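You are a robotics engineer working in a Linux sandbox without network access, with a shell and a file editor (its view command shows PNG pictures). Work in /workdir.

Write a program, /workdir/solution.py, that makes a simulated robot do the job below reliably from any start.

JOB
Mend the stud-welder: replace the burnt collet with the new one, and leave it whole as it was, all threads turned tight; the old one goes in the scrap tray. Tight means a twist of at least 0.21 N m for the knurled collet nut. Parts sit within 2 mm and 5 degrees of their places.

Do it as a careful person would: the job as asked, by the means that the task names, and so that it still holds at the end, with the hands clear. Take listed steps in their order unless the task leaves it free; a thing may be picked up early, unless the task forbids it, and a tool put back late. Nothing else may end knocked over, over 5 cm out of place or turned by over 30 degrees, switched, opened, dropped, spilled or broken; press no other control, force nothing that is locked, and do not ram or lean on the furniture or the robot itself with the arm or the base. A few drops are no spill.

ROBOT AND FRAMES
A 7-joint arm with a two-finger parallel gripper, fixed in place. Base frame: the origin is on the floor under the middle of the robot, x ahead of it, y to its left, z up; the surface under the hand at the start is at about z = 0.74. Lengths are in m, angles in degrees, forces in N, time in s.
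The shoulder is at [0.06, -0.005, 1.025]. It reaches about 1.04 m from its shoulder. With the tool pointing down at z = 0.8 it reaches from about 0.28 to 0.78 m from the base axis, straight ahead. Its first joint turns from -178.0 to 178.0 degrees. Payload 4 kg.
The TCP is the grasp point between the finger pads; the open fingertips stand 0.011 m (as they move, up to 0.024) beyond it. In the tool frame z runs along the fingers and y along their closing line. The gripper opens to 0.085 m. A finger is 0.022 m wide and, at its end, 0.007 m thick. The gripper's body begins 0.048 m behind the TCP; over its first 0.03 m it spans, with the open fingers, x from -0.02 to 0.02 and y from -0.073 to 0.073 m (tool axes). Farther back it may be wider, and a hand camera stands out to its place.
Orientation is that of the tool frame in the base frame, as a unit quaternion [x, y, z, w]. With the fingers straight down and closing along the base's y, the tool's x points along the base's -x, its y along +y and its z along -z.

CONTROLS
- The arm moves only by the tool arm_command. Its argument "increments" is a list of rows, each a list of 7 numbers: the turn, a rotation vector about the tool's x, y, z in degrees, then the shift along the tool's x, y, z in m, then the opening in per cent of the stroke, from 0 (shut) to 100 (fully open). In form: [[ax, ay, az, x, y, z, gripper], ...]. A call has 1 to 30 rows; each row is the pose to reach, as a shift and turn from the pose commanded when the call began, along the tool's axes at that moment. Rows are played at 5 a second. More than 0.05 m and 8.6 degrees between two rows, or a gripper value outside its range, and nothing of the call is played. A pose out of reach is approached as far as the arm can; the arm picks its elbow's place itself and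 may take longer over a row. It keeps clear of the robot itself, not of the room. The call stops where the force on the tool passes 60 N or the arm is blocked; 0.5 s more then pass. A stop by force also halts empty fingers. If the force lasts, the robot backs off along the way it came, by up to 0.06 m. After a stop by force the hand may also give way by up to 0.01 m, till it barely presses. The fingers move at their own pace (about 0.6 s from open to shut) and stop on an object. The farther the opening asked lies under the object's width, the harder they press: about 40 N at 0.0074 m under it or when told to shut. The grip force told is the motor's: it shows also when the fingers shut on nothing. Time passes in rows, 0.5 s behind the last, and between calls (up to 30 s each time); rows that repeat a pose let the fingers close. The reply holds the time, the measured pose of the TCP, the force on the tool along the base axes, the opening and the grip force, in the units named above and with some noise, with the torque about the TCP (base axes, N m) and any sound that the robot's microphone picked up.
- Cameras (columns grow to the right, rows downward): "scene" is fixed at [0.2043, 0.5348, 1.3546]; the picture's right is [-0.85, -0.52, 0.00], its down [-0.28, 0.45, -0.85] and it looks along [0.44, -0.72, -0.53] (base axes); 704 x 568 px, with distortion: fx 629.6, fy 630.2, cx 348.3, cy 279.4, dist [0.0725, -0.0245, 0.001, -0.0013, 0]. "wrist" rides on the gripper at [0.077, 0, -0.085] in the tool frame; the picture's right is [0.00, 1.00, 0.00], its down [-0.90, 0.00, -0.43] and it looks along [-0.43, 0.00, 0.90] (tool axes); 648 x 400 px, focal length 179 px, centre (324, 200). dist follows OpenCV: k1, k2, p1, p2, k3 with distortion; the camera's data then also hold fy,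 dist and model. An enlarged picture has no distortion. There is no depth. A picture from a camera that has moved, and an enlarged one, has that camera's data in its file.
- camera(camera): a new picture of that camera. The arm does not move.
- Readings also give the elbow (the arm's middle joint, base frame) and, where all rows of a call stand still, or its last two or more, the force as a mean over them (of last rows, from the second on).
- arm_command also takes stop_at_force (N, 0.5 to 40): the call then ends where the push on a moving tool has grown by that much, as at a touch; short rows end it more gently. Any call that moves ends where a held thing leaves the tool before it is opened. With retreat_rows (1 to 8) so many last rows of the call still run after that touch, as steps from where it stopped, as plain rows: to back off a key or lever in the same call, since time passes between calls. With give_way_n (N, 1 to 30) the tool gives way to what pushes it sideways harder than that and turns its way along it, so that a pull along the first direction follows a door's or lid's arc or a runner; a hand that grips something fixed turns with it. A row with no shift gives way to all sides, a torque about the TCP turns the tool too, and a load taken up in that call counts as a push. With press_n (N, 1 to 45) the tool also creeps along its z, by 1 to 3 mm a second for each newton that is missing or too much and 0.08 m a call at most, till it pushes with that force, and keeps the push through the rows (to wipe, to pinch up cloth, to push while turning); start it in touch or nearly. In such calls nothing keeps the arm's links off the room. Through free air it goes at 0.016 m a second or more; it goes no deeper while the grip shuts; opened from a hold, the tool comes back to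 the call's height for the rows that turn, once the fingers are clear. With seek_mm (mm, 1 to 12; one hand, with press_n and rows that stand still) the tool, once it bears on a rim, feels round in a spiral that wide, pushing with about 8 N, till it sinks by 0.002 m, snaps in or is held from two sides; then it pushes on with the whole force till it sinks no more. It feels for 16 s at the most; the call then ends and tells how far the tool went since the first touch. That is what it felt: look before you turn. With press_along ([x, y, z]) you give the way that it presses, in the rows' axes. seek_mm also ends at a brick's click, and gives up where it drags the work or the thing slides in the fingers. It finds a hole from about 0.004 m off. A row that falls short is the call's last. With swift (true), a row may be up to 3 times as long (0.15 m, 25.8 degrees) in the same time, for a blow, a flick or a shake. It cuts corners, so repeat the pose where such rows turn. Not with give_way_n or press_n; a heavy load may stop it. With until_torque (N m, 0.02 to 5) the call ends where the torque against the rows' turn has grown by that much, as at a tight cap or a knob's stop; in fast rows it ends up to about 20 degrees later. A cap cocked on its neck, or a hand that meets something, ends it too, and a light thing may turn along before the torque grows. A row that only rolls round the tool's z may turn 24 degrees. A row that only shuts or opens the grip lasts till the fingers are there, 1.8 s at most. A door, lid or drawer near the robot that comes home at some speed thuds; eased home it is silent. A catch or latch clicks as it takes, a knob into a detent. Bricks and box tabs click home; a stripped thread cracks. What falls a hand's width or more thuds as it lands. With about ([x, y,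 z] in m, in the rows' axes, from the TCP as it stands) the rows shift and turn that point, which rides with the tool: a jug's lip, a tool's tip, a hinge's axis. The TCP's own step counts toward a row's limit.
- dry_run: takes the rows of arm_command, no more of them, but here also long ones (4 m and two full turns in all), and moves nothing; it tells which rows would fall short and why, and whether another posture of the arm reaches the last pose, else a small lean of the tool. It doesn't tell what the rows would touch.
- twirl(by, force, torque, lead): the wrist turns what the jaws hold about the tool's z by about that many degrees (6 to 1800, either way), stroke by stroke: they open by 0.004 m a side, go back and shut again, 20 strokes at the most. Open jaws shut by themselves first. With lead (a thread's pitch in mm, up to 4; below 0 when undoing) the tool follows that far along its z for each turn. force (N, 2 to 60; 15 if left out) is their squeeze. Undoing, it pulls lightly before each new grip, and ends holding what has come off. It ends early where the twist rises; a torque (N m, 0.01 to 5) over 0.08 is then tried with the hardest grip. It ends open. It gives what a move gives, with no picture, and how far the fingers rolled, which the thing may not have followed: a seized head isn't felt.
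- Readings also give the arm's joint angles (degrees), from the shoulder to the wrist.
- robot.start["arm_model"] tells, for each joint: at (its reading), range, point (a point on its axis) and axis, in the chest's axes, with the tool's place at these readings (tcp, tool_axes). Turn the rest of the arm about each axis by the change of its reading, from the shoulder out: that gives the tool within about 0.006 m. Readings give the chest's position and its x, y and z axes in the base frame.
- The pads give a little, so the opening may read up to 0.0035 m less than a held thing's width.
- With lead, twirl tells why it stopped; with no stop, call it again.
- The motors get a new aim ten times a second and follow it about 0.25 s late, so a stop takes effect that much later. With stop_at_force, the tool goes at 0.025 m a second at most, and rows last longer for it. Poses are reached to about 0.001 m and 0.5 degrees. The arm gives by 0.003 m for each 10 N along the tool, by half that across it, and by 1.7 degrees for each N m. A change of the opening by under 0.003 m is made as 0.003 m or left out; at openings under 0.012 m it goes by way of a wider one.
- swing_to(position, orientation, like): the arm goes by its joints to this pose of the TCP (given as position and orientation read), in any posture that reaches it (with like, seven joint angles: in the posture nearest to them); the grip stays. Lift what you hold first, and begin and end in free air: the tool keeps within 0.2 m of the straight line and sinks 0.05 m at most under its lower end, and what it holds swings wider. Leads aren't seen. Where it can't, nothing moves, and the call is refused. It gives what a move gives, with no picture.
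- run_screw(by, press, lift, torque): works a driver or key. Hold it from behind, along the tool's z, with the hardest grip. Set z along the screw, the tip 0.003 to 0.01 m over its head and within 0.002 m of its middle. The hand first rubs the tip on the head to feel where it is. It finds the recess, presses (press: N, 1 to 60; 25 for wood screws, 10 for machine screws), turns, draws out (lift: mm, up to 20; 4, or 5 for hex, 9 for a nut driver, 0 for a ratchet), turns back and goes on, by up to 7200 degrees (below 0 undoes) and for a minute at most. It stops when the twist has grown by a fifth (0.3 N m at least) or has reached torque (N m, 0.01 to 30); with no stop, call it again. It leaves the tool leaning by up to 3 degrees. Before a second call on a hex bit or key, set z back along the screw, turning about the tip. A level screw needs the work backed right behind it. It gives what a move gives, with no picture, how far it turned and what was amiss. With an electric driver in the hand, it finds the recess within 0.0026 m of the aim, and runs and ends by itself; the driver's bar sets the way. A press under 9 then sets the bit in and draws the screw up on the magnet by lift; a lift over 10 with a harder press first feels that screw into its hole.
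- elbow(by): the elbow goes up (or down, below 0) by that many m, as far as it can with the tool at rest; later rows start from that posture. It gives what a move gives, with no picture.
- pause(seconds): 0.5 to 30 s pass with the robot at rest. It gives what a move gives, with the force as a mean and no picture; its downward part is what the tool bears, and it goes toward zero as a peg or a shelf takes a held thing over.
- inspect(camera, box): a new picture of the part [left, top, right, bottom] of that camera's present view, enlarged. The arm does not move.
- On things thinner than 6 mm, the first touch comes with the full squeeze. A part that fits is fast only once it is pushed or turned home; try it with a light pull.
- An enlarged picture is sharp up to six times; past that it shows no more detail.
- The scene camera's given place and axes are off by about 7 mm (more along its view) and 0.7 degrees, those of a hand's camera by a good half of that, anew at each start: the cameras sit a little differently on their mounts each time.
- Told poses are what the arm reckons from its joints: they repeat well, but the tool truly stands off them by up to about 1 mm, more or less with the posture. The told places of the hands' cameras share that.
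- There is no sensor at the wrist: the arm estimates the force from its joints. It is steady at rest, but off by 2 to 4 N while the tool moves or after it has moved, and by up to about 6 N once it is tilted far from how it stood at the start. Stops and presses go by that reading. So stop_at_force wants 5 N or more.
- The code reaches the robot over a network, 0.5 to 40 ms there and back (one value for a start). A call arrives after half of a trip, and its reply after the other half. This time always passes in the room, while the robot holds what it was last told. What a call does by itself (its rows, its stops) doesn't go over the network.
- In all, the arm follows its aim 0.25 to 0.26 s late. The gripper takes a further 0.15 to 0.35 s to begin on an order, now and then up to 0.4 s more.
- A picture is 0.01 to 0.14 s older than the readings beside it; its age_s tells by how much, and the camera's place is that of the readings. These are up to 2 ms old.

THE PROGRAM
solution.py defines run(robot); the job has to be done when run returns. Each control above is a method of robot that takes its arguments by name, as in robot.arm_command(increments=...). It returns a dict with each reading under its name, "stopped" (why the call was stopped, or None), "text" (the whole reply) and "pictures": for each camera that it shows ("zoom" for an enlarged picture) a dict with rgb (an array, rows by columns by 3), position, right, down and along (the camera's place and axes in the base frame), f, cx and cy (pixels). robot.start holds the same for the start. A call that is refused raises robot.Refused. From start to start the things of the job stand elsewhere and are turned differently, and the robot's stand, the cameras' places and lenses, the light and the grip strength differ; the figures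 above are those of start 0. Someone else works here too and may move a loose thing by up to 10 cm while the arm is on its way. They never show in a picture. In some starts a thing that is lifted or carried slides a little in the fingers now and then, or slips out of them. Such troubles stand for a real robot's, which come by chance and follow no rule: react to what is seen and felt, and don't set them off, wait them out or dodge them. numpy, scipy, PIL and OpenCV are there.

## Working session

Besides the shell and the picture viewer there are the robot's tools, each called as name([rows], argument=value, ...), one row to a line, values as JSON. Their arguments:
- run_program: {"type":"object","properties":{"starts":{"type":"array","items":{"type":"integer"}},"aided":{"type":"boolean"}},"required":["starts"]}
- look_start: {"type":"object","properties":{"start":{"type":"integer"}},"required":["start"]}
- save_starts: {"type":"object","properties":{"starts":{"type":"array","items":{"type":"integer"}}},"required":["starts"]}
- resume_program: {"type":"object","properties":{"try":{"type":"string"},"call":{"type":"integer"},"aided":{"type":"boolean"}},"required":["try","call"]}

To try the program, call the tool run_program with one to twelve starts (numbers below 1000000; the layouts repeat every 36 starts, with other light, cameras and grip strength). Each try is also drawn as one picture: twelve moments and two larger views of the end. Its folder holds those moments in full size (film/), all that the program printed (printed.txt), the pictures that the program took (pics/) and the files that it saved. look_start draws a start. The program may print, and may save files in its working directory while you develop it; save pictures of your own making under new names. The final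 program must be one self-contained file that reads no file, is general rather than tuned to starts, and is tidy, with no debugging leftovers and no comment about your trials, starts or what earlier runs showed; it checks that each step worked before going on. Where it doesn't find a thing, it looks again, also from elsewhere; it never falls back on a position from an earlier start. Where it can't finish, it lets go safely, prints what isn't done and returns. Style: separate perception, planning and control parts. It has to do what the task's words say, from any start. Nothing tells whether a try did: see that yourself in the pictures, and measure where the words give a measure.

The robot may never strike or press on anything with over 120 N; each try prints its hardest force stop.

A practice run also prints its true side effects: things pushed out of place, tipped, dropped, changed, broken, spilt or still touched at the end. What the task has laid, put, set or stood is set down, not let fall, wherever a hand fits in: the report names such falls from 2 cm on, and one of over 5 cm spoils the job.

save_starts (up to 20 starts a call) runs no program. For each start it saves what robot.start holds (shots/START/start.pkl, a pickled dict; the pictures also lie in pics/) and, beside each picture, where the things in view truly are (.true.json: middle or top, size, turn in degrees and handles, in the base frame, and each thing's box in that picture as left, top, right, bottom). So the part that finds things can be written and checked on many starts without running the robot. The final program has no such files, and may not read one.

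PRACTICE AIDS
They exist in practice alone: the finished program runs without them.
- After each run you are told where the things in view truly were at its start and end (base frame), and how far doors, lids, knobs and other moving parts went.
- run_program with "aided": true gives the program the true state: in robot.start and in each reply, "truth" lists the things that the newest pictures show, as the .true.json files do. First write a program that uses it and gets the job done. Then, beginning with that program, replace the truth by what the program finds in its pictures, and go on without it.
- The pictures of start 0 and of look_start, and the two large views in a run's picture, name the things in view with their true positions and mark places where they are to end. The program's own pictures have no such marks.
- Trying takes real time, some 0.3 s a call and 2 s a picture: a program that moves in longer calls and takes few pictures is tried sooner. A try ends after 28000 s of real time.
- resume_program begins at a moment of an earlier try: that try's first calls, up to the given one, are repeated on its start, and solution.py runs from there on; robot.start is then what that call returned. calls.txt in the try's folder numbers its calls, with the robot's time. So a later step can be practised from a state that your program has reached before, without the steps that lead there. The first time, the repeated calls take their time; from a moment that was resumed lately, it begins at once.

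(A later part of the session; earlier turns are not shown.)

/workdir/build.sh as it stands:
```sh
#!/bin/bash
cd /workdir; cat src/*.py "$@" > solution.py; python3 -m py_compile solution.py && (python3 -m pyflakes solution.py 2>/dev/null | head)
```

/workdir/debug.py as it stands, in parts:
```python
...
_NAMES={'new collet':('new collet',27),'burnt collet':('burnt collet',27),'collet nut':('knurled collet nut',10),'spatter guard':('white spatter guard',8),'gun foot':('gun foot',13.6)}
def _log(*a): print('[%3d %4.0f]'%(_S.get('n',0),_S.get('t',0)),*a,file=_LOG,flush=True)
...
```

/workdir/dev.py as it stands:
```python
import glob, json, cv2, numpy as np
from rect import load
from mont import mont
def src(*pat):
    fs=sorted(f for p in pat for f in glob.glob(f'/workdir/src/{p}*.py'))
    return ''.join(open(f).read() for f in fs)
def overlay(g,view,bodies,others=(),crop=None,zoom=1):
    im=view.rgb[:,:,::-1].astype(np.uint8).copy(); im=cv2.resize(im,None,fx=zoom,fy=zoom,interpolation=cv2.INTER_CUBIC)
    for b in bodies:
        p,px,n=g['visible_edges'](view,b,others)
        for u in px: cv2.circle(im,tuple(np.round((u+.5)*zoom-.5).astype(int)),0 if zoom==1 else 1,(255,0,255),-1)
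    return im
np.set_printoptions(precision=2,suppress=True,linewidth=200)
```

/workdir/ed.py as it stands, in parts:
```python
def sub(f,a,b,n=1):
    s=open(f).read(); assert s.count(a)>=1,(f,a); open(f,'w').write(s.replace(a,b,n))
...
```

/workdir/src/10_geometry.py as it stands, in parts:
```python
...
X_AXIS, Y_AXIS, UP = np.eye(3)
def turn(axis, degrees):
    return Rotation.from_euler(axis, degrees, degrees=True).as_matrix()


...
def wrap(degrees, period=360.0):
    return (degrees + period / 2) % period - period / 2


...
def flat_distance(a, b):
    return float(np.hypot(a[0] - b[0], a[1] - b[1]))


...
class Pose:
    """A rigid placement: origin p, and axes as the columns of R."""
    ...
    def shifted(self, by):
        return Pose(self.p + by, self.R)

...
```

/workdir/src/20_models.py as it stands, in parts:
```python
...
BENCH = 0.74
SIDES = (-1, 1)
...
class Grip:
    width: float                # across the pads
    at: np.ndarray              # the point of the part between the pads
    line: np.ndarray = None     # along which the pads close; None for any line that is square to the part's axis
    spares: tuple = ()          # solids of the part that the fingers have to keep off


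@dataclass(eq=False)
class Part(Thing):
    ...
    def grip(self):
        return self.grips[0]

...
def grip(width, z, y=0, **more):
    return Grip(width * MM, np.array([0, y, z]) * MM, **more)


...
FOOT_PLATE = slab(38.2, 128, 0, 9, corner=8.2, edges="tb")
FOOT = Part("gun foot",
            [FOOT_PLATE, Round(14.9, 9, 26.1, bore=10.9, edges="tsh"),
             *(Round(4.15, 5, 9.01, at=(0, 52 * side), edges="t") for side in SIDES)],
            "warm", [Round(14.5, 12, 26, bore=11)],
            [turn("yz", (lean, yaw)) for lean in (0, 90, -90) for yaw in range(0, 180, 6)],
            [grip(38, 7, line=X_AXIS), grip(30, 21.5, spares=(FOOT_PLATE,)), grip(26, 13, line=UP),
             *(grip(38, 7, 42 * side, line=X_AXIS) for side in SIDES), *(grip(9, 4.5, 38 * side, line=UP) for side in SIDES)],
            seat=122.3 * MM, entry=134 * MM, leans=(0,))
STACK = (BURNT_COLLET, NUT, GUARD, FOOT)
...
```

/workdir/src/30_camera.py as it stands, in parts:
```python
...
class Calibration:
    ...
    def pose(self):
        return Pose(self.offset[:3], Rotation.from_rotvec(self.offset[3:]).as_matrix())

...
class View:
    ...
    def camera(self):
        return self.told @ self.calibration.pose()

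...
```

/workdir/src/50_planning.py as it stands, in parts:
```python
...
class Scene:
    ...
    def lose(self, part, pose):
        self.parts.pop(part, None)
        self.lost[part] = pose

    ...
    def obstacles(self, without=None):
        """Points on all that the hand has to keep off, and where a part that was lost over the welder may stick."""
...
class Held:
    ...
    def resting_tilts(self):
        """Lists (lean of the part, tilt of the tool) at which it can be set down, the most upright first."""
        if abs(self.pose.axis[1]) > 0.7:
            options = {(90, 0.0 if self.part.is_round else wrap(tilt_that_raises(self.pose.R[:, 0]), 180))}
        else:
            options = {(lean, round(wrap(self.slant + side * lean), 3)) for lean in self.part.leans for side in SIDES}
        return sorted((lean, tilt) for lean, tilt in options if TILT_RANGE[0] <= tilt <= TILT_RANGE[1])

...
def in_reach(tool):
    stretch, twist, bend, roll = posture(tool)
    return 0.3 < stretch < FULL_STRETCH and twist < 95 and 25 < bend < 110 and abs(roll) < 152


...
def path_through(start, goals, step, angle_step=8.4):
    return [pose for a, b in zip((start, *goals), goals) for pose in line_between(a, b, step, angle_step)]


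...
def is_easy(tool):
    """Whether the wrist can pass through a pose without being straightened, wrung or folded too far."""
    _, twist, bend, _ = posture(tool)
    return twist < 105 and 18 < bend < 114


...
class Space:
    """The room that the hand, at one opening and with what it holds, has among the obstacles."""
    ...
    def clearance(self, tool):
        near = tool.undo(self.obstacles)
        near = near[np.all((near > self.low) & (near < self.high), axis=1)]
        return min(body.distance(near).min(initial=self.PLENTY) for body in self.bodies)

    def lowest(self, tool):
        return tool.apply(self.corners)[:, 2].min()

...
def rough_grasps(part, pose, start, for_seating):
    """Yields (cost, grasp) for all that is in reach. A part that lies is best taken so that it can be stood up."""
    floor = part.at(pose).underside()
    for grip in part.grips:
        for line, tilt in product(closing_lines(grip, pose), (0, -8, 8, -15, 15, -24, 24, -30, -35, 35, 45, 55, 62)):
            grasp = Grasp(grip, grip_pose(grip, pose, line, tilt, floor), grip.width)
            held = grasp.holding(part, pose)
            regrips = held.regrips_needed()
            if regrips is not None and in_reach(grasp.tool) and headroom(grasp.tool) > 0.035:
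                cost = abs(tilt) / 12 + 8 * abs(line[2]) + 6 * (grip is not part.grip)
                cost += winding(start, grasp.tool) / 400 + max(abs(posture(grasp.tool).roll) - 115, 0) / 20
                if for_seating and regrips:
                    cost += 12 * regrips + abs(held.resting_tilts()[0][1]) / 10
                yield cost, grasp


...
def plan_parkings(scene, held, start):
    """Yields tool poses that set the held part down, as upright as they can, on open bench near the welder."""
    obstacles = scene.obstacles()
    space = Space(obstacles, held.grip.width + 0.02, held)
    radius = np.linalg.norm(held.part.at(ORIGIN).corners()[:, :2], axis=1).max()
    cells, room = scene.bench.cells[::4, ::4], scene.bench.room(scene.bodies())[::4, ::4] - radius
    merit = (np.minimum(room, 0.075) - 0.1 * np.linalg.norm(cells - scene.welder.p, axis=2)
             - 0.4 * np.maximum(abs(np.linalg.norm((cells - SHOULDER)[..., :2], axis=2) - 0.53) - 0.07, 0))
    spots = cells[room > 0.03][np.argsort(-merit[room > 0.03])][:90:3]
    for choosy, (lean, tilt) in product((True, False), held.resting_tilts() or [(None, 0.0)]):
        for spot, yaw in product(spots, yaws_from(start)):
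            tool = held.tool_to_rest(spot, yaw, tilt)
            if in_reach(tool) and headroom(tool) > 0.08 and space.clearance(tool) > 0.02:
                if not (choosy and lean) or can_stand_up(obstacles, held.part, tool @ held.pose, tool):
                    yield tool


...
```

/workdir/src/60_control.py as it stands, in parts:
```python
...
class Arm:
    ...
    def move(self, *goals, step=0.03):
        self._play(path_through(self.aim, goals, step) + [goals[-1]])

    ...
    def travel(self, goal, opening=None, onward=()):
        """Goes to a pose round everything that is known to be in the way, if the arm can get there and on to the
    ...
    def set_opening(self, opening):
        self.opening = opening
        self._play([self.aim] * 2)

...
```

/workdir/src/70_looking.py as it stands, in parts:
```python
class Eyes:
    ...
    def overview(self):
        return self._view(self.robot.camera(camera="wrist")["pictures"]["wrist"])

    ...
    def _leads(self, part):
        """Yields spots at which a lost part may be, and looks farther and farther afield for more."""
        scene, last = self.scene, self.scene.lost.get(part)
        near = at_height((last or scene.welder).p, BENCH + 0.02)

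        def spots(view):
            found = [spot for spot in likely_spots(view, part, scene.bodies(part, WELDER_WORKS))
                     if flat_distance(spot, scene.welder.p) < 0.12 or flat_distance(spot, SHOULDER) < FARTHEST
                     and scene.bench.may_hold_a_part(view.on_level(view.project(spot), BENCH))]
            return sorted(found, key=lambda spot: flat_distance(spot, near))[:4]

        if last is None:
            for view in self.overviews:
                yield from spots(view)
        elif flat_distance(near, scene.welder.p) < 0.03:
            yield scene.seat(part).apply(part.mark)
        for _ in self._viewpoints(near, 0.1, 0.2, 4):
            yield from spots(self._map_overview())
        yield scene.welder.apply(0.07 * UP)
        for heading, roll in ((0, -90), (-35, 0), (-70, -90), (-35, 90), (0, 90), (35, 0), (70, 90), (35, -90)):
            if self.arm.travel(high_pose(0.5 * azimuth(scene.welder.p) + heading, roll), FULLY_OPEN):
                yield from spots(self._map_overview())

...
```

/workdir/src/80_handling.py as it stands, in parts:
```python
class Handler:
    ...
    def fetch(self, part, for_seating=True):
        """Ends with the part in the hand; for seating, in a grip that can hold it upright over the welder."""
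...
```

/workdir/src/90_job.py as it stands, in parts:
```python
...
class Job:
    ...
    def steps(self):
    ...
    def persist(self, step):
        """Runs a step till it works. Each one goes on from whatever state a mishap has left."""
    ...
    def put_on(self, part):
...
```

```bash
cd /workdir && cat src/30_camera.py src/35_finding.py
```

```text
# ======================================================================================================
# Perception
# ======================================================================================================

# Tests on how much redder, bluer and lighter than the bench a pixel is (logarithms of the ratios).
COLOURS = {
    "bench": lambda red, blue, light: (abs(red) < 0.07) & (abs(blue) < 0.065) & (abs(light) < 0.7),
    "warm": lambda red, blue, light: (red > 0.1) & (red - blue > 0.38) & (blue < -0.25 * red),
    "pale": lambda red, blue, light: (red > 0.08) & (red < 0.3) & (abs(blue) < 0.13) & (light > -0.3),
    "dark": lambda red, blue, light: (light < -0.7) & (light + red < -0.5) & (blue > -0.15),
    "red": lambda red, blue, light: (red > 0.55) & (blue > -0.2)}


class Calibration:
    """What is learnt about a camera: how the bench looks in it, and how far it truly sits from its told place
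    (shift, and turn in rad, along its own axes)."""
    SPREAD = np.array([3 * MM] * 3 + [0.007] * 3)

    def __init__(self):
        self.offset, self.bench = np.zeros(6), np.zeros(3)

    def pose(self):
        return Pose(self.offset[:3], Rotation.from_rotvec(self.offset[3:]).as_matrix())

    def learn_bench(self, views):
        """Takes the commonest green of these views for the bench's colour."""
        logs = np.vstack([np.log(view.blurred(1.0) + 4).reshape(-1, 3)[::7] for view in views])
        tints = logs[:, [0, 2]] - logs[:, [1]]
        green = (tints.sum(1) < -0.1) & (tints.max(1) < 0.03) & (logs[:, 1] > 4)
        counts, reds, blues = np.histogram2d(*tints[green].T, bins=50, range=[(-0.45, 0.05)] * 2)
        i, j = np.unravel_index(ndimage.gaussian_filter(counts, 2).argmax(), counts.shape)
        alike = green & (np.linalg.norm(tints - (reds[i], blues[j]), axis=1) < 0.06)
        if alike.any():
            self.bench = np.median(logs[alike] - logs[alike, 1:2], axis=0) + np.median(logs[alike, 1])


class View:
    """A picture as a pinhole camera takes it, with the bodies (the hand) that stand in its way."""

    def __init__(self, picture, calibration, screens=()):
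        axes = np.column_stack([picture["right"], picture["down"], picture["along"]])
        self.told = Pose(picture["position"], Rotation.from_matrix(axes).as_matrix())
        self.calibration, self.screens = calibration, list(screens)
        self.f, self.centre = float(picture["f"]), np.array([picture["cx"], picture["cy"]], float)
        rgb = np.ascontiguousarray(picture["rgb"])
        if picture.get("dist") is not None:
            (cx, cy), f = self.centre, self.f
            lens = np.array([[f, 0, cx], [0, picture.get("fy", f), cy], [0, 0, 1]])
            pinhole = np.array([[f, 0, cx], [0, f, cy], [0, 0, 1]])
            rgb = cv2.undistort(rgb, lens, np.array(picture["dist"], float), None, pinhole)
        self.rgb = rgb.astype(np.float32)
        self.size = np.array(rgb.shape[1::-1])
        self._cache = {}

    @property
    def camera(self):
        return self.told @ self.calibration.pose()

    def project(self, points):
        q = self.camera.undo(points)
        return self.centre - 0.5 + self.f * q[..., :2] / np.maximum(q[..., 2:], 1e-3)

    def sweep(self, image, points, shifts):
        """The image's values at the points, for each of the shifts; 0 outside the picture."""
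        q, dq = self.camera.undo(points).astype(np.float32), (shifts @ self.camera.R).astype(np.float32)
        gain = self.f / np.maximum(q[:, 2] + dq[:, 2:], 1e-3)
        columns, rows = ((q[:, i] + dq[:, i:i + 1]) * gain + np.float32(self.centre[i] - 0.5) for i in (0, 1))
        return cv2.remap(image, columns, rows, cv2.INTER_LINEAR)

    def on_level(self, pixels, z):
        """Where the rays through these pixels meet the level z."""
        camera = self.camera
        xy = (np.asarray(pixels, float) + 0.5 - self.centre) / self.f
        rays = np.concatenate([xy, np.ones_like(xy[..., :1])], -1) @ camera.R.T
        return camera.p + rays * (z - camera.p[2]) / np.minimum(rays[..., 2:], -0.02)

    def scale(self, point):
        """Pixels per metre at a point."""
        return self.f / max(self.camera.undo(point)[2], 1e-3)

    def contains(self, pixels, margin=0):
        return np.all((pixels >= margin) & (pixels <= self.size - 1 - margin), axis=-1)

    def blurred(self, sigma):
        if ("blur", sigma) not in self._cache:
            self._cache["blur", sigma] = cv2.GaussianBlur(self.rgb, (0, 0), sigma)
        return self._cache["blur", sigma]

    def patches(self, colour):
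        """1 where the picture shows this colour, and not the hand; 0 elsewhere."""
        if colour not in self._cache:
            log = np.log(self.blurred(1.0) + 4) - self.calibration.bench
            mask = COLOURS[colour](log[..., 0] - log[..., 1], log[..., 2] - log[..., 1], log[..., 1])
            self._cache[colour] = (mask & ~self.silhouette(self.screens, grow=2)).astype(np.float32)
        return self._cache[colour]

    def change(self, sigma):
        """The structure tensor (xx, xy, yy): in which direction, and how fast, the picture changes."""
        if ("change", sigma) not in self._cache:
            image = np.log(self.blurred(sigma) + 40)
            gx, gy = (cv2.Sobel(image, -1, dx, 1 - dx, ksize=3) * (sigma / 8) for dx in (1, 0))
            self._cache["change", sigma] = np.dstack([(gx * gx).sum(2), (gx * gy).sum(2), (gy * gy).sum(2)])
        return self._cache["change", sigma]

    def silhouette(self, bodies, grow=0):
        mask = np.zeros(self.size[::-1], np.uint8)
        for body in bodies:
            for hull in body.hulls():
                if self.camera.undo(hull)[:, 2].min() > 0.004:
                    pixels = np.round(np.clip(self.project(hull), -4000, 4000) * 4).astype(np.int32)
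                    cv2.fillConvexPoly(mask, cv2.convexHull(pixels), 1, shift=2)
        if grow:
            mask = cv2.dilate(mask, cv2.getStructuringElement(cv2.MORPH_ELLIPSE, (2 * grow + 1, 2 * grow + 1)))
        return mask > 0


def sample(image, pixels):
    pixels = np.asarray(pixels, np.float32)
    grid = pixels.reshape(len(pixels), -1, 2)
    values = cv2.remap(image, grid, None, cv2.INTER_LINEAR, borderMode=cv2.BORDER_REPLICATE)
    return values.reshape(pixels.shape[:-1] + image.shape[2:])


# ---- fitting shapes to the edges in pictures ---------------------------------------------------------

MODEL_GRAIN = 0.2 * MM      # how true the models are


def facing_edges(view, body, spacing_px=4.0):
    """Points and tangents of those edges of a body that face the camera."""
    eye, spacing = view.camera.p, spacing_px / view.scale(body.pose.p)
    edges = [edge for solid in body.shape for edge in solid.outline(body.pose.undo(eye), spacing)]
    points, tangents = (np.vstack(arrays) for arrays in zip(*edges))
    points, tangents = body.pose.apply(points), tangents @ body.pose.R.T
    keep = ~body.hides(points, eye, 0.1 * MM)
    return points[keep], tangents[keep]


def visible_edges(view, body, others=(), spacing_px=4.0):
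    """Points on the edges of a body that the view can see, their pixels, and the edges' normals there."""
    points, tangents = facing_edges(view, body, spacing_px)
    keep = view.contains(view.project(points), 3)
    for screen in (*others, *view.screens):
        keep[keep] = ~screen.hides(points[keep], view.camera.p, 0.1 * MM)
    points, tangents = points[keep], tangents[keep]
    pixels = view.project(points)
    along = view.project(points + 1e-5 * tangents) - pixels
    along /= np.maximum(np.linalg.norm(along, axis=1, keepdims=True), 1e-12)
    return points, pixels, np.stack([-along[:, 1], along[:, 0]], 1)


def edge_offsets(view, pixels, normals, reach):
    """For each edge point: how many pixels off along its normal the picture's edge lies, and how clear it is (0..1)."""
    steps = spaced(reach + 1.0, 0.5)
    tangents = np.stack([normals[:, 1], -normals[:, 0]], 1)
    line = pixels[:, None] + steps[None, :, None] * normals[:, None]
    profile = np.mean([sample(view.blurred(0.8), line + side * tangents[:, None]) for side in (-1.5, 0, 1.5)], axis=0)
    slope = np.linalg.norm(profile[:, 2:] - profile[:, :-2], axis=2) / (1 + profile[:, 1:-1].mean(axis=2) / 100)
    left, middle, right = slope[:, :-2], slope[:, 1:-1], slope[:, 2:]
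    steps = steps[2:-2]
    merit = ((middle >= left) & (middle > right)) * np.sqrt(middle) * np.exp(-0.5 * (steps / (0.7 * reach)) ** 2)
    rows, best = np.arange(len(pixels)), merit.argmax(axis=1)
    left, middle, right = left[rows, best], middle[rows, best], right[rows, best]
    fine = np.clip(0.25 * (right - left) / np.maximum(2 * middle - left - right, 1e-6), -0.25, 0.25)
    return steps[best] + fine, np.where(merit[rows, best] > 0, np.clip((middle - 1.0) / 3.0, 0, 1), 0)


@dataclass
class Fit:
    pose: Pose
    support: float      # the share of the visible edge that the pictures bear out


NO_FIT = Fit(None, 0.0)


def fit_edges(views, body, spread, axes=np.eye(3), others=(), pivot=None, calibration=None, reaches=(6, 4, 3, 2, 2)):
    """Moves a body till its edges lie on those of the pictures. spread tells how far it is likely to be off along
    the axes and about them through the pivot (m and rad; 0 holds it fast). With calibration, the camera's offset
    is fitted as well."""
    pivot = body.pose.p if pivot is None else pivot
    spread = np.concatenate([spread, Calibration.SPREAD if calibration else np.zeros(6)])
    free = spread > 0
    state = np.concatenate([np.zeros(6), calibration.offset if calibration else np.zeros(6)])
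    pose, support = body.pose, 0.0
    for reach in reaches:
        rows, offsets, clarity = [], [], []
        for view in views:
            points, pixels, normals = visible_edges(view, Body(body.shape, pose), others)
            if len(points) == 0:
                continue
            camera = view.camera
            grain = max(1.0, MODEL_GRAIN * view.scale(pose.p))      # the pixels that count as one
            q = camera.undo(points)
            gain = view.f / grain / q[:, 2:] * np.column_stack([normals, -np.sum(normals * q[:, :2], 1) / q[:, 2]])
            world = gain @ camera.R.T
            moment = np.cross(points - pivot - axes @ state[:3], world)
            rows.append(np.hstack([world @ axes, moment @ axes, -gain, -np.cross(q, gain)]))
            offset, clear = edge_offsets(view, pixels, normals, reach * grain)
            offsets.append(offset / grain)
            clarity.append(clear)
        if sum(len(r) for r in rows) < 20:
            return Fit(body.pose, 0.0)
        J, offsets, clarity = np.vstack(rows)[:, free], np.concatenate(offsets), np.concatenate(clarity)
        step = np.zeros(free.sum())
        for _ in range(4):
            weights = 0.25 * clarity / (1 + ((offsets - J @ step) / (0.3 * reach)) ** 2)
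            prior = spread[free] ** -2.0
            step = np.linalg.solve(J.T @ (J * weights[:, None]) + np.diag(prior),
                                   J.T @ (weights * offsets) - prior * state[free])
        state[free] += step
        pose = body.pose.turned(turn_about(np.degrees(axes @ state[3:6])), pivot).shifted(axes @ state[:3])
        if calibration:
            calibration.offset = state[6:].copy()
        support = float(np.mean(clarity * np.exp(-0.5 * ((offsets - J @ step) / 1.2) ** 2)))
    return Fit(pose, support)


def match_scores(views, thing, pose, shifts, others, sigma):
    """How well a thing, at a pose plus each of the shifts, matches the views' edges and colours (0..1)."""
    patch = Body(thing.patches, pose).skin(4 * MM)
    patch = patch[::max(1, len(patch) // 40)]
    scores = np.zeros(len(shifts))
    for view in views:
        scale = view.scale(pose.p)
        points, _, normals = visible_edges(view, thing.at(pose), others, spacing_px=max(3 * MM * scale, 3))
        if len(points) < 6:
            continue
        every = max(1, len(points) // 70)
        nx, ny = normals[::every].T.astype(np.float32)
        xx, xy, yy = cv2.split(view.sweep(view.change(round(max(sigma * scale, 0.8), 0)), points[::every], shifts))
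        across = np.maximum(nx * nx * xx + 2 * nx * ny * xy + ny * ny * yy, 0)
        edges = np.tanh(np.sqrt(across) / 0.08) * np.square(np.square(across / (xx + yy + 1e-9)))
        filled = view.sweep(view.patches(thing.colour), patch, shifts)
        scores += 0.75 * edges.mean(axis=1) + 0.25 * filled.mean(axis=1)
    return scores / len(views)


def best_matches(views, thing, poses, shifts, others=(), sigma=1.2 * MM):
    """Slides each pose to where it matches best. Lists (score, pose), the best first."""
    found = []
    for pose in poses:
        scores = match_scores(views, thing, pose, shifts, others, sigma)
        found.append((float(scores.max()), pose.shifted(shifts[scores.argmax()])))
    return sorted(found, key=lambda match: -match[0])


# ---- the bench and what stands on it -----------------------------------------------------------------

class BenchMap:
    """How tall things on the bench can be at the most: a line of sight that ends on bare bench is free of them."""
    CELL, LEVELS = 5 * MM, np.arange(0, 0.281, 0.01)

    def __init__(self, views):
        xs, ys = np.arange(-0.2, 1.1, self.CELL), spaced(1.0, self.CELL)
        self.cells = grid(xs, ys, [BENCH]).reshape(len(xs), len(ys), 3)
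        self.height = np.full(self.cells.shape[:2], self.LEVELS[-1])
        self.top = np.zeros(self.height.shape, bool)
        for view in views:
            self.carve(view)

    def carve(self, view, loose=()):
        """Takes a view in. Loose bodies are kept track of elsewhere, and count as not there."""
        patches, _ = ndimage.label(cv2.morphologyEx(view.patches("bench"), cv2.MORPH_OPEN, np.ones((3, 3))))
        wide = np.bincount(patches.ravel()) > 0.02 * patches.size
        bare = (patches > 0) & wide[patches] | view.silhouette(loose, grow=5)
        for z in self.LEVELS[:-1]:
            i, j = np.nonzero(self.height > z)
            pixels = view.project(self.cells[i, j] + z * UP)
            seen = view.contains(pixels, 1)
            column, row = np.round(pixels[seen]).astype(int).T
            seen[seen] = bare[row, column]
            self.height[i[seen], j[seen]] = z
        islands, count = ndimage.label(ndimage.binary_opening(self.height == 0, iterations=2))
        if count:
            largest = islands == 1 + np.bincount(islands.ravel())[1:].argmax()
            outline = cv2.convexHull(np.argwhere(largest)[:, ::-1].astype(np.int32))
            self.top = cv2.fillConvexPoly(np.zeros(largest.shape, np.uint8), outline, 1) > 0

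    def block(self, body):
        """Takes in that a body has come to bear on something."""
        self.height[self._under(body)] = body.underside() - BENCH + self.LEVELS[1]

    def points(self, modelled):
        """Points on the skin of all that stands on the bench, save the bodies that there are models of."""
        height = self.height * self.top
        for body in modelled:
            height[self._under(body)] = 0
        solid = height[..., None] >= self.LEVELS[1:]
        i, j, k = np.nonzero(solid & ~ndimage.binary_erosion(solid))
        return self.cells[i, j] + np.outer(self.LEVELS[1:][k], UP)

    def room(self, bodies):
        """For each cell, how far the nearest thing or edge of the bench is."""
        bare = (self.height == 0) & self.top
        for body in bodies:
            bare &= ~self._under(body, margin=0)
        return ndimage.distance_transform_edt(bare) * self.CELL

    def may_hold_a_part(self, point):
        """Whether a point is over the bench, and not in or behind something tall."""
        cell = tuple(np.round((point - self.cells[0, 0])[:2] / self.CELL).astype(int))
        return 0 <= min(cell) and np.all(np.less(cell, self.top.shape)) and self.top[cell] and self.height[cell] < 0.16

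    def bears(self, body):
        """Whether there may be something under a body for it to rest on."""
        heights = self.height[self._under(body, margin=1) & self.top]
        return len(heights) > 0 and body.underside() < BENCH + heights.max() + 5 * MM

    def _under(self, body, margin=3):
        mask = np.zeros(self.top.shape, np.uint8)
        for hull in body.hulls():
            corners = np.round((hull - self.cells[0, 0])[:, [1, 0]] / self.CELL).astype(np.int32)
            cv2.fillConvexPoly(mask, cv2.convexHull(corners), 1)
        return cv2.dilate(mask, np.ones((2 * margin + 1,) * 2)) > 0


def blobs(view, colour, level, known=()):
    """Lists (points on the level, area) of each patch of a colour that the known bodies don't account for."""
    mask = (view.patches(colour) * ~view.silhouette(known, grow=2)).astype(np.uint8)
    count, labels = cv2.connectedComponents(cv2.dilate(mask, np.ones((3, 3))))
    found = []
    for label, box in zip(range(1, count), ndimage.find_objects(labels)):
        pixels = np.argwhere((labels[box] == label) & (mask[box] > 0))[:, ::-1] + (box[1].start, box[0].start)
        points = view.on_level(pixels, level)
        found.append((points, len(pixels) / view.scale(points.mean(0)) ** 2))
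    return found


def likely_spots(view, thing, known=()):
    """Where the view shows about as much of a thing's colour as the thing has."""
    return [points.mean(0) for points, area in blobs(view, thing.colour, BENCH + thing.mark[2], known)
            if 40 * MM ** 2 < area < 2600 * MM ** 2]


def spot_welder(views):
    """The welder's rough pose, from the copper shroud on its top; None if no view shows it."""
    shifts = grid(spaced(12 * MM, 2 * MM), spaced(12 * MM, 2 * MM), [0.0])
    matches = [(0.0, None)]
    for view in views:
        for spot in likely_spots(view, WELDER):
            if flat_distance(spot, view.camera.p) < 0.5:
                poses = [Pose(at_height(spot, BENCH), R) for R in WELDER.rests]
                matches.append(best_matches([view], WELDER, poses, shifts, sigma=2 * MM)[0])
    score, pose = max(matches, key=lambda match: match[0])
    return pose if score > 0.36 else None


def spot_tray(view, known):
    """The pose of the red scrap tray, or None if the view doesn't show the whole of it."""
    for points, area in blobs(view, "red", BENCH + 0.6 * TRAY_RIM * MM, known):
        if area > 0.4 * np.prod(TRAY_SIZE * MM):
            middle, size, angle = cv2.minAreaRect((points[:, :2] / MM).astype(np.float32))
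            if np.all(abs(np.sort(size)[::-1] - TRAY_SIZE - 6) < 22):
                return Pose(at_height(np.array(middle) * MM, BENCH), turn("z", angle + (size[1] > size[0]) * 90))
    return None


# ---- the parts ---------------------------------------------------------------------------------------

POSE_ERROR = 0.1 * MM                           # of the hand's camera, from one posture to another
SURE, LIKELY, POSSIBLE = 0.75, 0.6, 0.45       # how much of a fit the pictures bear out


def likely_middles(views, part, near, others):
    """Points near a spot at which all views show the part's colour, the likeliest first."""
    points = at_height(near, BENCH) + grid(spaced(0.06, 0.004), spaced(0.06, 0.004), np.arange(0.006, 0.16, 0.004))
    votes = 1 - 2 * (points[:, 2] - BENCH) - 4 * np.linalg.norm((points - near)[:, :2], axis=1)
    for view in views:
        colour = view.patches(part.colour) * np.where(view.silhouette(others), 0.4, 1).astype(np.float32)
        blurred = cv2.GaussianBlur(colour, (0, 0), 0.3 * part.grip.width * view.scale(near))
        pixels = view.project(points)
        votes *= sample(blurred, pixels.reshape(31, -1, 2)).ravel() * view.contains(pixels)
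    while votes.max() > 0.01:
        middle = points[votes.argmax()]
        yield middle
        votes[np.linalg.norm(points - middle, axis=1) < 0.025] = 0


def settle(views, part, pose, others):
    """Fits a part that is nearly at this pose, and takes a lean too small to tell for none."""
    turning = 0.0 if part.is_round else 0.1
    fit = fit_edges(views, part.at(pose), [4 * MM] * 3 + [0.15, 0.15, turning], pose.R, others, reaches=(8, 5, 3, 2))
    if abs(fit.pose.axis[2]) > np.cos(np.radians(3)):
        level = Pose(fit.pose.p, turn("yz", (180 * (fit.pose.lean > 90), fit.pose.yaw)))
        fit = fit_edges(views, part.at(level), [2 * MM] * 3 + [0, 0, turning], others=others, reaches=(3, 2, 2))
    return Fit(fit.pose, evidence(views, part.at(fit.pose), others) * credibility(views, part, fit.pose, others))


def evidence(views, body, others):
    """How well the views bear a body out, each by the share of it that it sees. Glimpses count for little."""
    shares = np.array([len(visible_edges(view, body, others)[0]) / max(len(facing_edges(view, body)[0]), 1)
                       for view in views])
    supports = [fit_edges([view], body, [POSE_ERROR] * 3 + [0] * 3, others=others, reaches=(2, 2)).support
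                for view in views]
    return shares @ supports / max(shares.sum(), 0.6 * len(views))


def credibility(views, part, pose, others):
    """Less than 1 for a pose at which the part lacks its colour, or is sunk into something."""
    patch, skin = Body(part.patches, pose).skin(), part.at(pose).skin()
    coloured = np.mean([sample(view.patches(part.colour), view.project(patch)) for view in views])
    depth = -np.min([skin[:, 2] - BENCH, *(other.distance(skin) for other in others)], axis=0)
    return min(1.0, 0.5 + 2 * coloured) * max(1 - 3 * np.mean(depth > 4 * MM), 0.0)


def right_way_up(views, part, fit, others):
    """A ring has the same outline either way up, so the rims of its bores have to tell."""
    bores = [altered(solid, edges=set(solid.edges) & set("hu")) for solid in part.shape]
    middle = fit.pose.apply(part.shape[-1].z1 / 2 * UP)
    fits = [fit, settle(views, part, fit.pose.turned(turn_about(fit.pose.R[:, 1], 180), middle), others)]
    return max(fits, key=lambda fit: fit.support + evidence(views, Body(bores, fit.pose), others) / 2)


def best_fit(fits):
    return max(fits, key=lambda fit: fit.support)


def locate(views, part, near, others, guesses=()):
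    """The fit of a part that lies or stands near a spot. Guesses at its pose are tried first."""
    def best_of(poses, count):
        matches = best_matches(views, part, poses, grid(*[spaced(12 * MM, 2 * MM)] * 3), others)
        fit = best_fit(settle(views, part, pose, others) for _, pose in matches[:count])
        return right_way_up(views, part, fit, others) if 180 in part.leans else fit

    best = best_of(guesses, len(guesses)) if guesses else NO_FIT
    for middle in islice(likely_middles(views, part, near, others), 3):
        if best.support > SURE:
            break
        fit = best_of([Pose(middle - R @ part.mark, R) for R in part.rests], 5)
        if fit.support < SURE:
            leans = [turn_about(turn("z", yaw)[0], lean) for lean in (14, 28) for yaw in range(0, 360, 45)]
            fit = best_fit([fit, best_of([fit.pose.turned(R, fit.pose.apply(part.mark)) for R in leans], 4)])
        best = best_fit([best, fit])
    return best


def locate_again(view, part, pose, others):
    """The pose of a part, if it still is within a few mm of where it was; else None."""
    shifts = grid(spaced(3 * MM, 0.5 * MM), spaced(3 * MM, 0.5 * MM), [0.0])
    pose = best_matches([view], part, [pose], shifts, others, sigma=0.4 * MM)[0][1]
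    fit = fit_edges([view], part.at(pose), [MM, MM, 0, 0, 0, 0.01], others=others)
    return fit.pose if fit.support > POSSIBLE else None


def locate_in_hand(view, part, pose, tool):
    """The pose of a held part; None if the view bears none out. One view hardly tells depth, so a slide along the
    fingers and a turn between the pads are believed more readily than a slide across them."""
    pads = tool.apply([0, 0, fingertip(0.0) - PAD_WIDTH / 2])
    slides = np.arange(-12 * MM, fingertip(0.0) - tool.undo(part.at(pose).corners())[:, 2].min(), 1.5 * MM)

    def fitted(guess):
        spread = [0.2 * MM, 0.5 * MM, 2 * MM, 0, 0.02, 0]
        fit = fit_edges([view], part.at(guess), spread, tool.R, pivot=pads, reaches=(5, 3, 2, 2))
        across, _, along = abs(tool.undo(fit.pose.apply(pose.undo(pads))) - tool.undo(pads))
        doubt = min(150 * across, 0.25) + 4 * along + min(angle_between(fit.pose.axis, pose.axis) / 100, 0.12)
        return Fit(fit.pose, fit.support - doubt)

    guesses = [pose.shifted(slide * tool.axis) for slide in slides]
    turned = [pose.turned(turn_about(tool.R[:, 1], tilt), pads) for tilt in spaced(30, 3)]
    for reach in (0, 4 * MM):
        matches = best_matches([view], part, turned, grid(spaced(reach, MM), [0.0], slides) @ tool.R.T, sigma=0.5 * MM)
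        guesses += [guess for _, guess in matches[:5]]
    best = best_fit(map(fitted, guesses))
    return best.pose if best.support > POSSIBLE else None
```

```bash
cd /workdir && cat debug.py exp_drop.py ed.py && ls runs | tail -30
```

```text
# ---- development wrapper (not part of the final program)
import pickle as _pk, time as _tm
np.set_printoptions(precision=1, suppress=True, linewidth=200)
_LOG=open('log.txt','w'); _CASES=[]; _S={}
_NAMES={'new collet':('new collet',27),'burnt collet':('burnt collet',27),'collet nut':('knurled collet nut',10),'spatter guard':('white spatter guard',8),'gun foot':('gun foot',13.6)}
def _log(*a): print('[%3d %4.0f]'%(_S.get('n',0),_S.get('t',0)),*a,file=_LOG,flush=True)
class _Robot:
    def __init__(s,r): s._r=r; s.start=r.start; s.Refused=r.Refused
    def __getattr__(s,k):
        f=getattr(s._r,k)
        def g(**kw):
            r=f(**kw); _S['n']=_S.get('n',0)+1
            if 'time' in r: _S['t']=r['time']; _S['r']=r
            if 'truth' in r: _S['truth']=r['truth']
            if r.get('heard'): _log('   heard',r['heard'])
            if k=='twirl': _log('   twirl',r.get('fingers rolled'),(r['stopped'] or '')[-30:],'z %.1f'%(r['position'][2]*1000),np.array(r['ft_torque'])*10)
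            if 'would fall short' in r: _log('   dry',r['would fall short'][:150])
            if k=='arm_command' and 'short' in r['text']: _log('   short',r['text'][:250])
            if 0 and k=='elbow': _log('   elbow',r['joint angles'],(np.array(r['position'])-_S['job'].arm.aim.p)*1000)
            if 'press_n' in kw: _log('   press z %.1f'%(r['position'][2]*1000),r['ft_force'])
            if r.get('stopped') and k=='arm_command' and 'changed by as much' not in r['stopped']: _log('   stop',r['stopped'])
            j=r.get('joint angles')
            if j is not None and 'position' in r:
                e=posture(Pose(r['position'],Rotation.from_quat(r['orientation']).as_matrix())).roll-j[6]
                if abs(e)>_S.get('je',25)+3: _S['je']=abs(e); _log('   roll estimate off by %.0f'%e,j)
            return r
        return g
def _err(part,pose):
    n,h=_NAMES[part.name]
    for t in _S.get('truth') or []:
        if t['name']==n and pose: return 'err %s tilt %s'%((pose.apply([0,0,h*MM])-t['centre'])*1000,t.get('tilt'))
    return ''
def _P(p): return p and '%s lean %.1f yaw %.1f'%(p.p*1000,p.lean,p.yaw)
def _wrap(name,show,cls=None):
    f=getattr(cls,name) if cls else globals()[name]
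    def g(*a,**k):
        t=_tm.process_time(); r=f(*a,**k); s=show(r,*a,**k)
        if s is not None: _log(name,s,'(%.1fs)'%(_tm.process_time()-t) if _tm.process_time()-t>1 else '')
        return r
    setattr(cls,name,g) if cls else globals().__setitem__(name,g)
_fe=fit_edges
def fit_edges(*a,**k):
    r=_fe(*a,**k); _S.setdefault('sup',[]).append(round(r.support,2)); return r
def _sup(): s=_S.get('sup',[]); _S['sup']=[]; return s if len(s)<7 else 'max %.2f of %d'%(max(s),len(s))
def _dump(v): return dict(picture=dict(rgb=v.rgb.astype('u1'),position=v.told.p,right=v.told.R[:,0],down=v.told.R[:,1],along=v.told.R[:,2],f=v.f,cx=v.centre[0],cy=v.centre[1]),offset=v.calibration.offset,bench=v.calibration.bench,screens=[(b.pose.p,b.pose.R) for b in v.screens],width=v.width)
_ov=Eyes._view
def _view(s,p): v=_ov(s,p); v.width=s.arm.width; return v
Eyes._view=_view
def _case(kind,views,part,pose,r,**k):
    W=_S['job'].scene; q=lambda p:p and (p.p,p.R)
    _CASES.append(dict(kind=kind,n=_S['n'],views=[_dump(v) for v in views],part=part.name,pose=q(pose),result=q(r),truth=_S.get('truth'),welder=q(W.welder),parts={p.name:q(x) for p,x in W.parts.items()},**k))
def _loc(r,views,part,near,others,guesses=()):
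    _case('locate',views,part,guesses[0] if guesses else None,r.pose,near=near,support=r.support); _sup(); return f'{part.name} {len(views)}v near {near*1000} -> sup {r.support:.2f} {_P(r.pose)} {_err(part,r.pose)}'
_wrap('locate',_loc)
def _ag(r,v,part,pose,o): _case('again',[v],part,pose,r); return f'{part.name} moved {r and (r.p-pose.p)*1000} {_err(part,r)} {_sup()}'
_wrap('locate_again',_ag)
def _ih(r,v,part,pose,tool): _case('hand',[v],part,pose,r,tool=(tool.p,tool.R)); return f'{part.name} slid {r and (r.p-pose.p)@tool.R*1000} turned {r and pose.turn_to(r)} {_err(part,r)} {_sup()}'
_wrap('locate_in_hand',_ih)
_wrap('spot_welder',lambda r,v:_P(r) or 'None')
_wrap('_measure_welder',lambda r,s,w:f'{_P(r)} mount {s.calibration.offset*([1000]*3+[57.3]*3)} {_sup()}',Eyes)
_wrap('find_tray',lambda r,s:_P(s.scene.tray),Eyes)
_wrap('look_in_hand',lambda r,s,over_welder=False:f'welder {_P(s.scene.welder)} {_sup()}' if over_welder else None,Eyes)
_T=lambda t:t and '%s angles %s posture %s'%(t.p*1000,tool_angles(t),np.array(posture(t))*[1000,1,1,1])
_rr=Handler._reach_round
def _reach_round(s,part,gs):
    def told():
        for g in gs:
            _log('grasp',part.name,'grip',part.grips.index(g.grip),_T(g.tool),'open %.0f'%(g.opening*1000)); yield g
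    return _rr(s,part,told())
Handler._reach_round=_reach_round
_wrap('_release',lambda r,s:_T(s.arm.pose),Handler)
_wrap('_lower_onto',lambda r,s,l:'gap %.1f F %s off %s'%(r*1000,_S['r']['ft_force'],(s.arm.pose.p-s.arm.aim.p)*1000),Handler)
_wrap('_unscrew',lambda r,s:_P(r),Handler)
_pr=print
def print(*a,**k):
    if 'file' in k: return _pr(*a,**k)
    _log('##',*a)
    if a[0]!='Done:': _pr(*a)
def run(robot):
    try: _S['job']=Job(_Robot(robot)); EXPERIMENT(_S['job'])
    finally:
        b=_S['job'].scene.bench
        _pk.dump(dict(cases=_CASES,overviews=[_dump(v) for v in _S['job'].eyes.overviews],bench=b and (b.cells,b.height,b.top)),open('cases.pkl','wb'))
def EXPERIMENT(job): job.run()
NDROP=8
def EXPERIMENT(job):
    arm,hands,scene=job.arm,job.hands,job.scene
    rng=np.random.default_rng(int(job.robot.start['pictures']['wrist']['rgb'].sum())+SEED)
    for name,step in job.steps()[:3]: job.persist(step)
    def hover(): return arm.held.tool_to_seat(scene.welder.p+(arm.held.part.entry+0.022)*UP,seating_yaw(scene.welder,arm.held))
    def drop_on_way(goal):
        space=Space(scene.obstacles(),max(arm.opening,arm.width),arm.held)
        poses=path_through(arm.aim,next(plan_routes(space,arm.aim,goal)),0.03)
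        poses=poses[:rng.integers(2,len(poses)+1)]
        if len(poses)>20: arm._play(poses[:-20]); poses=poses[-20:]
        held,arm.held=arm.held,None
        rows=arm._rows(poses)
        for r in rows[-2:]: r[6]=(held.grip.width+0.012)/FULLY_OPEN*100
        arm._read(job.robot.arm_command(increments=rows)); arm.aim=poses[-1]; arm.opening=held.grip.width+0.012
        scene.lose(held.part,arm.pose@held.pose); arm._read(job.robot.pause(seconds=2))
        _log('@@ DROP',held.part.name,'from',scene.welder.undo((arm.pose@held.pose).p)*1000)
        job.back_off()
    job.ATTEMPTS=3
    def torture(part):
        try:
            job.persist(lambda: hands.fetch(part))
            for i in range(NDROP):
                try:
                    if rng.random()<.5 or flat_distance(arm.aim.p,scene.welder.p)<.12:
                        arm.travel(hover()); drop_on_way(next(plan_parkings(scene,arm.held,arm.aim)).shifted(.03*UP))
                    else: drop_on_way(hover())
                except Mishap as m: _log('@@ real',m); job.back_off()
                n=_S['n']; job.persist(lambda: hands.fetch(part)); _log('@@ OK',part.name,'calls',_S['n']-n)
            job.persist(lambda: job.take_off(part)); return True
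        except GiveUp as g:
            _log('@@ FAIL',part.name,g)
            job.eyes.overview(); job.robot.camera(camera='scene'); _log('@@',[t for t in _S['truth'] if t['name']==_NAMES[part.name][0]])
            if arm.held: arm._read(job.robot.arm_command(increments=[[0,0,0,0,0,0,100]])); arm.held=None; arm.opening=FULLY_OPEN
    chosen=PICK[rng.integers(len(PICK))]
    for part in (FOOT,GUARD,NUT,BURNT_COLLET,NEW_COLLET):
        if part is chosen: torture(part); return
        job.persist(job.scrap if part is BURNT_COLLET else lambda: job.take_off(part))
SEED=0
PICK=[FOOT,GUARD]
def sub(f,a,b,n=1):
    s=open(f).read(); assert s.count(a)>=1,(f,a); open(f,'w').write(s.replace(a,b,n))
def between(f,a,b,new):
    s=open(f).read(); i=s.index(a); j=s.index(b,i) if b else len(s); open(f,'w').write(s[:i]+new+s[j:])
022_start0
023_start1
023_start12
023_start14
023_start2
023_start4
023_start7
024_start7
025_start12
025_start15
025_start3
025_start7
026_start1
026_start4
026_start40
026_start7
027_start1
027_start40
027_start41
027_start42
027_start44
027_start45
028_start72
028_start73
028_start74
028_start75
028_start77
028_start78
028_start80
028_start84
```

```bash
cd /workdir && cat > /tmp/e1.py <<'EOF'
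from ed import *
f='src/20_models.py'
sub(f,"""    spares: tuple = ()          # solids of the part that the fingers have to keep off
""","""    spares: tuple = ()          # solids of the part that the fingers have to keep off
    leans: tuple = ()           # further leans at which this grip may set the part down, as it rocks upright from them
""")
sub(f,"""            [turn("yz", (lean, yaw)) for lean in (0, 90, -90) for yaw in range(0, 180, 6)],
            [grip(38, 7, line=X_AXIS), grip(30, 21.5, spares=(FOOT_PLATE,)), grip(26, 13, line=UP),
             *(grip(38, 7, 42 * side, line=X_AXIS) for side in SIDES), *(grip(9, 4.5, 38 * side, line=UP) for side in SIDES)],
""","""            [turn("yz", (lean, yaw)) for lean in (0, 97, -97) for yaw in range(0, 180, 6)],
            [grip(38, 7, line=X_AXIS), grip(30, 21.5, spares=(FOOT_PLATE,), leans=(20, 40)), grip(26, 13, line=UP),
             *(grip(38, 7, 42 * side, line=X_AXIS) for side in SIDES),
             *(grip(9, 4.5, 38 * side, line=UP) for side in SIDES)],
""")
f='src/50_planning.py'
sub(f,"""            options = {(lean, round(wrap(self.slant + side * lean), 3)) for lean in self.part.leans for side in SIDES}
""","""            leans = self.part.leans + self.grip.leans
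            options = {(lean, round(wrap(self.slant + side * lean), 3)) for lean in leans for side in SIDES}
""")
sub(f,"""    for choosy, (lean, tilt) in product((True, False), held.resting_tilts() or [(None, 0.0)]):
""","""    for choosy, (lean, tilt) in product((True, False), held.resting_tilts() or [(0, 0.0)]):
""")
sub(f,"if not (choosy and lean) or can_stand_up","if not choosy or lean < 45 or can_stand_up")
sub(f,"""                    cost += 12 * regrips + abs(held.resting_tilts()[0][1]) / 10
""","""                    cost += 12 * regrips + min(lean / 20 + abs(tilt) / 10 for lean, tilt in held.resting_tilts()[:3])
""")
f='src/70_looking.py'
sub(f,"elif flat_distance(near, scene.welder.p) < 0.03:","elif flat_distance(near, scene.welder.p) < 0.1:")
EOF
python3 /tmp/e1.py && cat cases.py && grep -n "@@\|##" runs/028_start7[458]/log.txt runs/028_start8*/log.txt | grep -i "foot" | cut -c1-150 | head -50
```

```text
exec(open('/workdir/dev.py').read())
exec(src(''))
import pickle
def mkview(d):
    c=Calibration(); c.offset=d['offset'].copy(); c.bench=d['bench']
    return View(d['picture'],c,[Body(fingers(d['width']),Pose(*s)) for s in d['screens']])
PARTS={p.name:p for p in (NEW_COLLET,BURNT_COLLET,NUT,GUARD,FOOT)}
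def cases(run,want=lambda c:True):
    import glob
    D=pickle.load(open(f'/workdir/runs/{run}'+'/cases.pkl','rb'))
    for c in D['cases']:
        if not want(c): continue
        c=dict(c); c['views']=[mkview(v) for v in c['views']]; c['part']=PARTS[c['part']]
        for k in ('pose','result','welder','tool'):
            if c.get(k): c[k]=Pose(*c[k])
        c['parts']={PARTS[k]:Pose(*v) for k,v in c['parts'].items()}
        c['others']=[Body(WELDER_BARE,c['welder'])]+[p.at(x) for p,x in c['parts'].items() if p is not c['part']]
        yield c
def edgeview(view,body,others=(),size=300):
    im=view.rgb[:,:,::-1].astype(np.uint8).copy()
    p,px,n=visible_edges(view,body,others)
    if len(px):
        o,cl=edge_offsets(view,px,n,2); s=cl*np.exp(-.5*(o/1.2)**2)
    mid=view.project(body.corners()); lo,hi=mid.min(0),mid.max(0); c=(lo+hi)/2; h=max(hi-lo)*.6+5
    k=size/(2*h); M=np.array([[k,0,size/2-k*c[0]],[0,k,size/2-k*c[1]]])
    im=cv2.warpAffine(im,M,(size,size),flags=cv2.INTER_CUBIC)
    for u,q in zip(px,s if len(px) else []): cv2.circle(im,tuple(np.round(M@[*u,1]).astype(int)),1,(0,255,0) if q>.5 else (0,0,255),-1)
    return im
def sheet(ims,name,cols=4):
    ims=ims+[np.zeros_like(ims[0])]*(-len(ims)%cols)
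    cv2.imwrite(name,np.vstack([np.hstack(ims[i:i+cols]) for i in range(0,len(ims),cols)]))
def lab(im,t): cv2.putText(im,t,(3,14),0,.45,(0,255,255),1); return im
runs/028_start74/log.txt:9:[ 52   86] @@ DROP gun foot from [-177.5 -120.6   59.7]
runs/028_start74/log.txt:13:[ 71  118] @@ OK gun foot calls 18
runs/028_start74/log.txt:14:[ 75  129] @@ DROP gun foot from [-136.1  -92.9   59.9]
runs/028_start74/log.txt:18:[ 92  158] @@ OK gun foot calls 16
runs/028_start74/log.txt:20:[ 94  163] @@ DROP gun foot from [-81.9 -52.6 111.7]
runs/028_start74/log.txt:55:[196  483] ## Trying again, as the gun foot won't stand upright
runs/028_start74/log.txt:88:[293  789] ## Trying again, as the gun foot won't stand upright
runs/028_start74/log.txt:119:[388 1087] ## Trying again, as the gun foot won't stand upright
runs/028_start74/log.txt:120:[389 1089] @@ FAIL gun foot one step failed again and again
runs/028_start74/log.txt:121:[391 1089] @@ [{'name': 'gun foot', 'centre': [0.494, -0.368, 0.759], 'size': [0.128, 0.038, 0.027], 'yaw': 137.0, 'tilt'
runs/028_start80/log.txt:9:[ 50   88] ## Trying again, as the gun foot slipped out of the fingers
```

```bash
cd /workdir && cat > /tmp/e2.py <<'EOF'
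from ed import *
sub('src/20_models.py',"leans=(20, 40))","leans=(40,))")
f='src/50_planning.py'
sub(f,"""                    cost += 12 * regrips + min(lean / 20 + abs(tilt) / 10 for lean, tilt in held.resting_tilts()[:3])
""","""                    lean, resting_tilt = held.resting_tilts()[0]
                    cost += 12 * regrips + lean % 90 / 20 + abs(resting_tilt) / 10
""")
EOF
python3 /tmp/e2.py; sed -i 's/cost += 12 \* regrips + lean % 90 \/ 20 + abs/cost += 12 * regrips + lean \/ 20 + abs/' src/50_planning.py
cat > exp_edge.py <<'EOF'
def EXPERIMENT(job):
    arm,hands,scene=job.arm,job.hands,job.scene
    rng=np.random.default_rng(int(job.robot.start['pictures']['wrist']['rgb'].sum()))
    for name,step in job.steps()[:3]: job.persist(step)
    job.ATTEMPTS=3
    part=FOOT
    job.persist(lambda: hands.fetch(part))
    for i in range(3):
        # bank the hand and let go low over the bench
        spot=None
        opts=list(islice(plan_parkings(scene,arm.held,arm.aim),400)); rng.shuffle(opts)
        space=Space(scene.obstacles(),0.06,arm.held)
        for tool in opts:
            bank=rng.choice([-1,1])*76
            goal=Pose(tool.p,tool.R@turn('x',bank)); goal=goal.shifted((BENCH+.012-space.lowest(goal))*UP)
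            way=[tool.shifted(.1*UP),goal.shifted(.06*UP),goal]
            if min(space.clearance(t) for t in path_through(way[0],way[1:],.02))>.02 and all(is_easy(t) for t in path_through(way[0],way[1:],.02)) and in_reach(goal) and arm.travel(way[0],onward=way[1:]): break
        else: _log('@@ none'); return
        arm.move(*way[1:])
        held,arm.held=arm.held,None
        scene.lose(held.part,arm.pose@held.pose)
        arm.set_opening(0.07); arm.move(arm.aim.shifted(-.07*arm.aim.axis+.02*UP)); arm.move(arm.aim.shifted(.08*UP),way[0].shifted(.05*UP))
        _log('@@ DROP')
        n=_S['n']
        try: job.persist(lambda: hands.fetch(part)); _log('@@ OK',part.name,'calls',_S['n']-n)
        except GiveUp as g:
            _log('@@ FAIL',part.name,g)
            job.eyes.overview(); job.robot.camera(camera='scene'); _log('@@',[t for t in _S['truth'] if t['name']==_NAMES[part.name][0]]); return
    job.persist(lambda: job.put_on(part))
EOF
./build.sh debug.py exp_edge.py
```

```text
(no output)
```

run_program(starts=[74,76,85], aided=true)

```text
start 74: the program ran to its end; ended at 232 s after 139 calls; force stops 0; side effects: none; picture: runs/029_start74/film.png
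truly, at the start (base frame, m): new collet middle [0.59, -0.224, 0.767], turned 152.0 degrees; white spatter guard middle [0.69, -0.23, 0.841], turned -90.0 degrees; knurled collet nut middle [0.69, -0.23, 0.835], turned -90.0 degrees; gun foot middle [0.69, -0.23, 0.876], turned -90.0 degrees; scrap top [0.69, 0.16, 0.744], turned -90.0 degrees
truly, at the end (base frame, m): new collet middle [0.59, -0.224, 0.767], turned 152.0 degrees; white spatter guard middle [0.69, -0.23, 0.841], turned -90.0 degrees; knurled collet nut middle [0.69, -0.23, 0.835], turned -90.0 degrees; gun foot middle [0.69, -0.23, 0.876], turned -90.0 degrees; burnt collet middle [0.69, -0.23, 0.845], turned -90.0 degrees; scrap top [0.69, 0.16, 0.744], turned -90.0 degrees; leaflet middle [1.068, -0.133, 0.873], turned -77.0 degrees

start 76: the program ran to its end; ended at 241 s after 140 calls; force stops 0; side effects: none; picture: runs/029_start76/film.png
truly, at the start (base frame, m): new collet middle [0.572, 0.003, 0.767], turned -33.0 degrees; white spatter guard middle [0.64, -0.08, 0.841], turned -90.0 degrees; knurled collet nut middle [0.64, -0.08, 0.835], turned -90.0 degrees; gun foot middle [0.64, -0.08, 0.876], turned -90.0 degrees; scrap top [0.64, 0.31, 0.744], turned -90.0 degrees
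truly, at the end (base frame, m): new collet middle [0.572, 0.003, 0.767], turned -33.0 degrees; white spatter guard middle [0.64, -0.08, 0.841], turned -90.0 degrees; knurled collet nut middle [0.64, -0.08, 0.835], turned -90.0 degrees; gun foot middle [0.64, -0.08, 0.876], turned -90.0 degrees; burnt collet middle [0.64, -0.08, 0.845], turned -90.0 degrees; scrap top [0.64, 0.31, 0.744], turned -90.0 degrees; leaflet middle [0.963, -0.005, 0.873], turned -93.0 degrees; scrap tray middle [0.64, 0.31, 0.752], turned -90.0 degrees

start 85: the program ran to its end; ended at 245 s after 138 calls; force stops 0; side effects: none; picture: runs/029_start85/film.png
truly, at the start (base frame, m): new collet middle [0.651, 0.036, 0.767], turned -92.0 degrees; white spatter guard middle [0.59, -0.18, 0.841], turned -90.0 degrees; gun foot middle [0.59, -0.18, 0.876], turned -90.0 degrees; scrap top [0.59, 0.21, 0.744], turned -90.0 degrees; scrap tray middle [0.59, 0.21, 0.752], turned -90.0 degrees
truly, at the end (base frame, m): new collet middle [0.651, 0.036, 0.767], turned -92.0 degrees; white spatter guard middle [0.59, -0.18, 0.841], turned -90.0 degrees; gun foot middle [0.59, -0.18, 0.876], turned -90.0 degrees; burnt collet middle [0.59, -0.18, 0.845], turned -90.0 degrees; scrap top [0.59, 0.21, 0.744], turned -90.0 degrees; scrap tray middle [0.59, 0.21, 0.752], turned -90.0 degrees; leaflet middle [1.011, -0.156, 0.873], turned -98.0 degrees
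```

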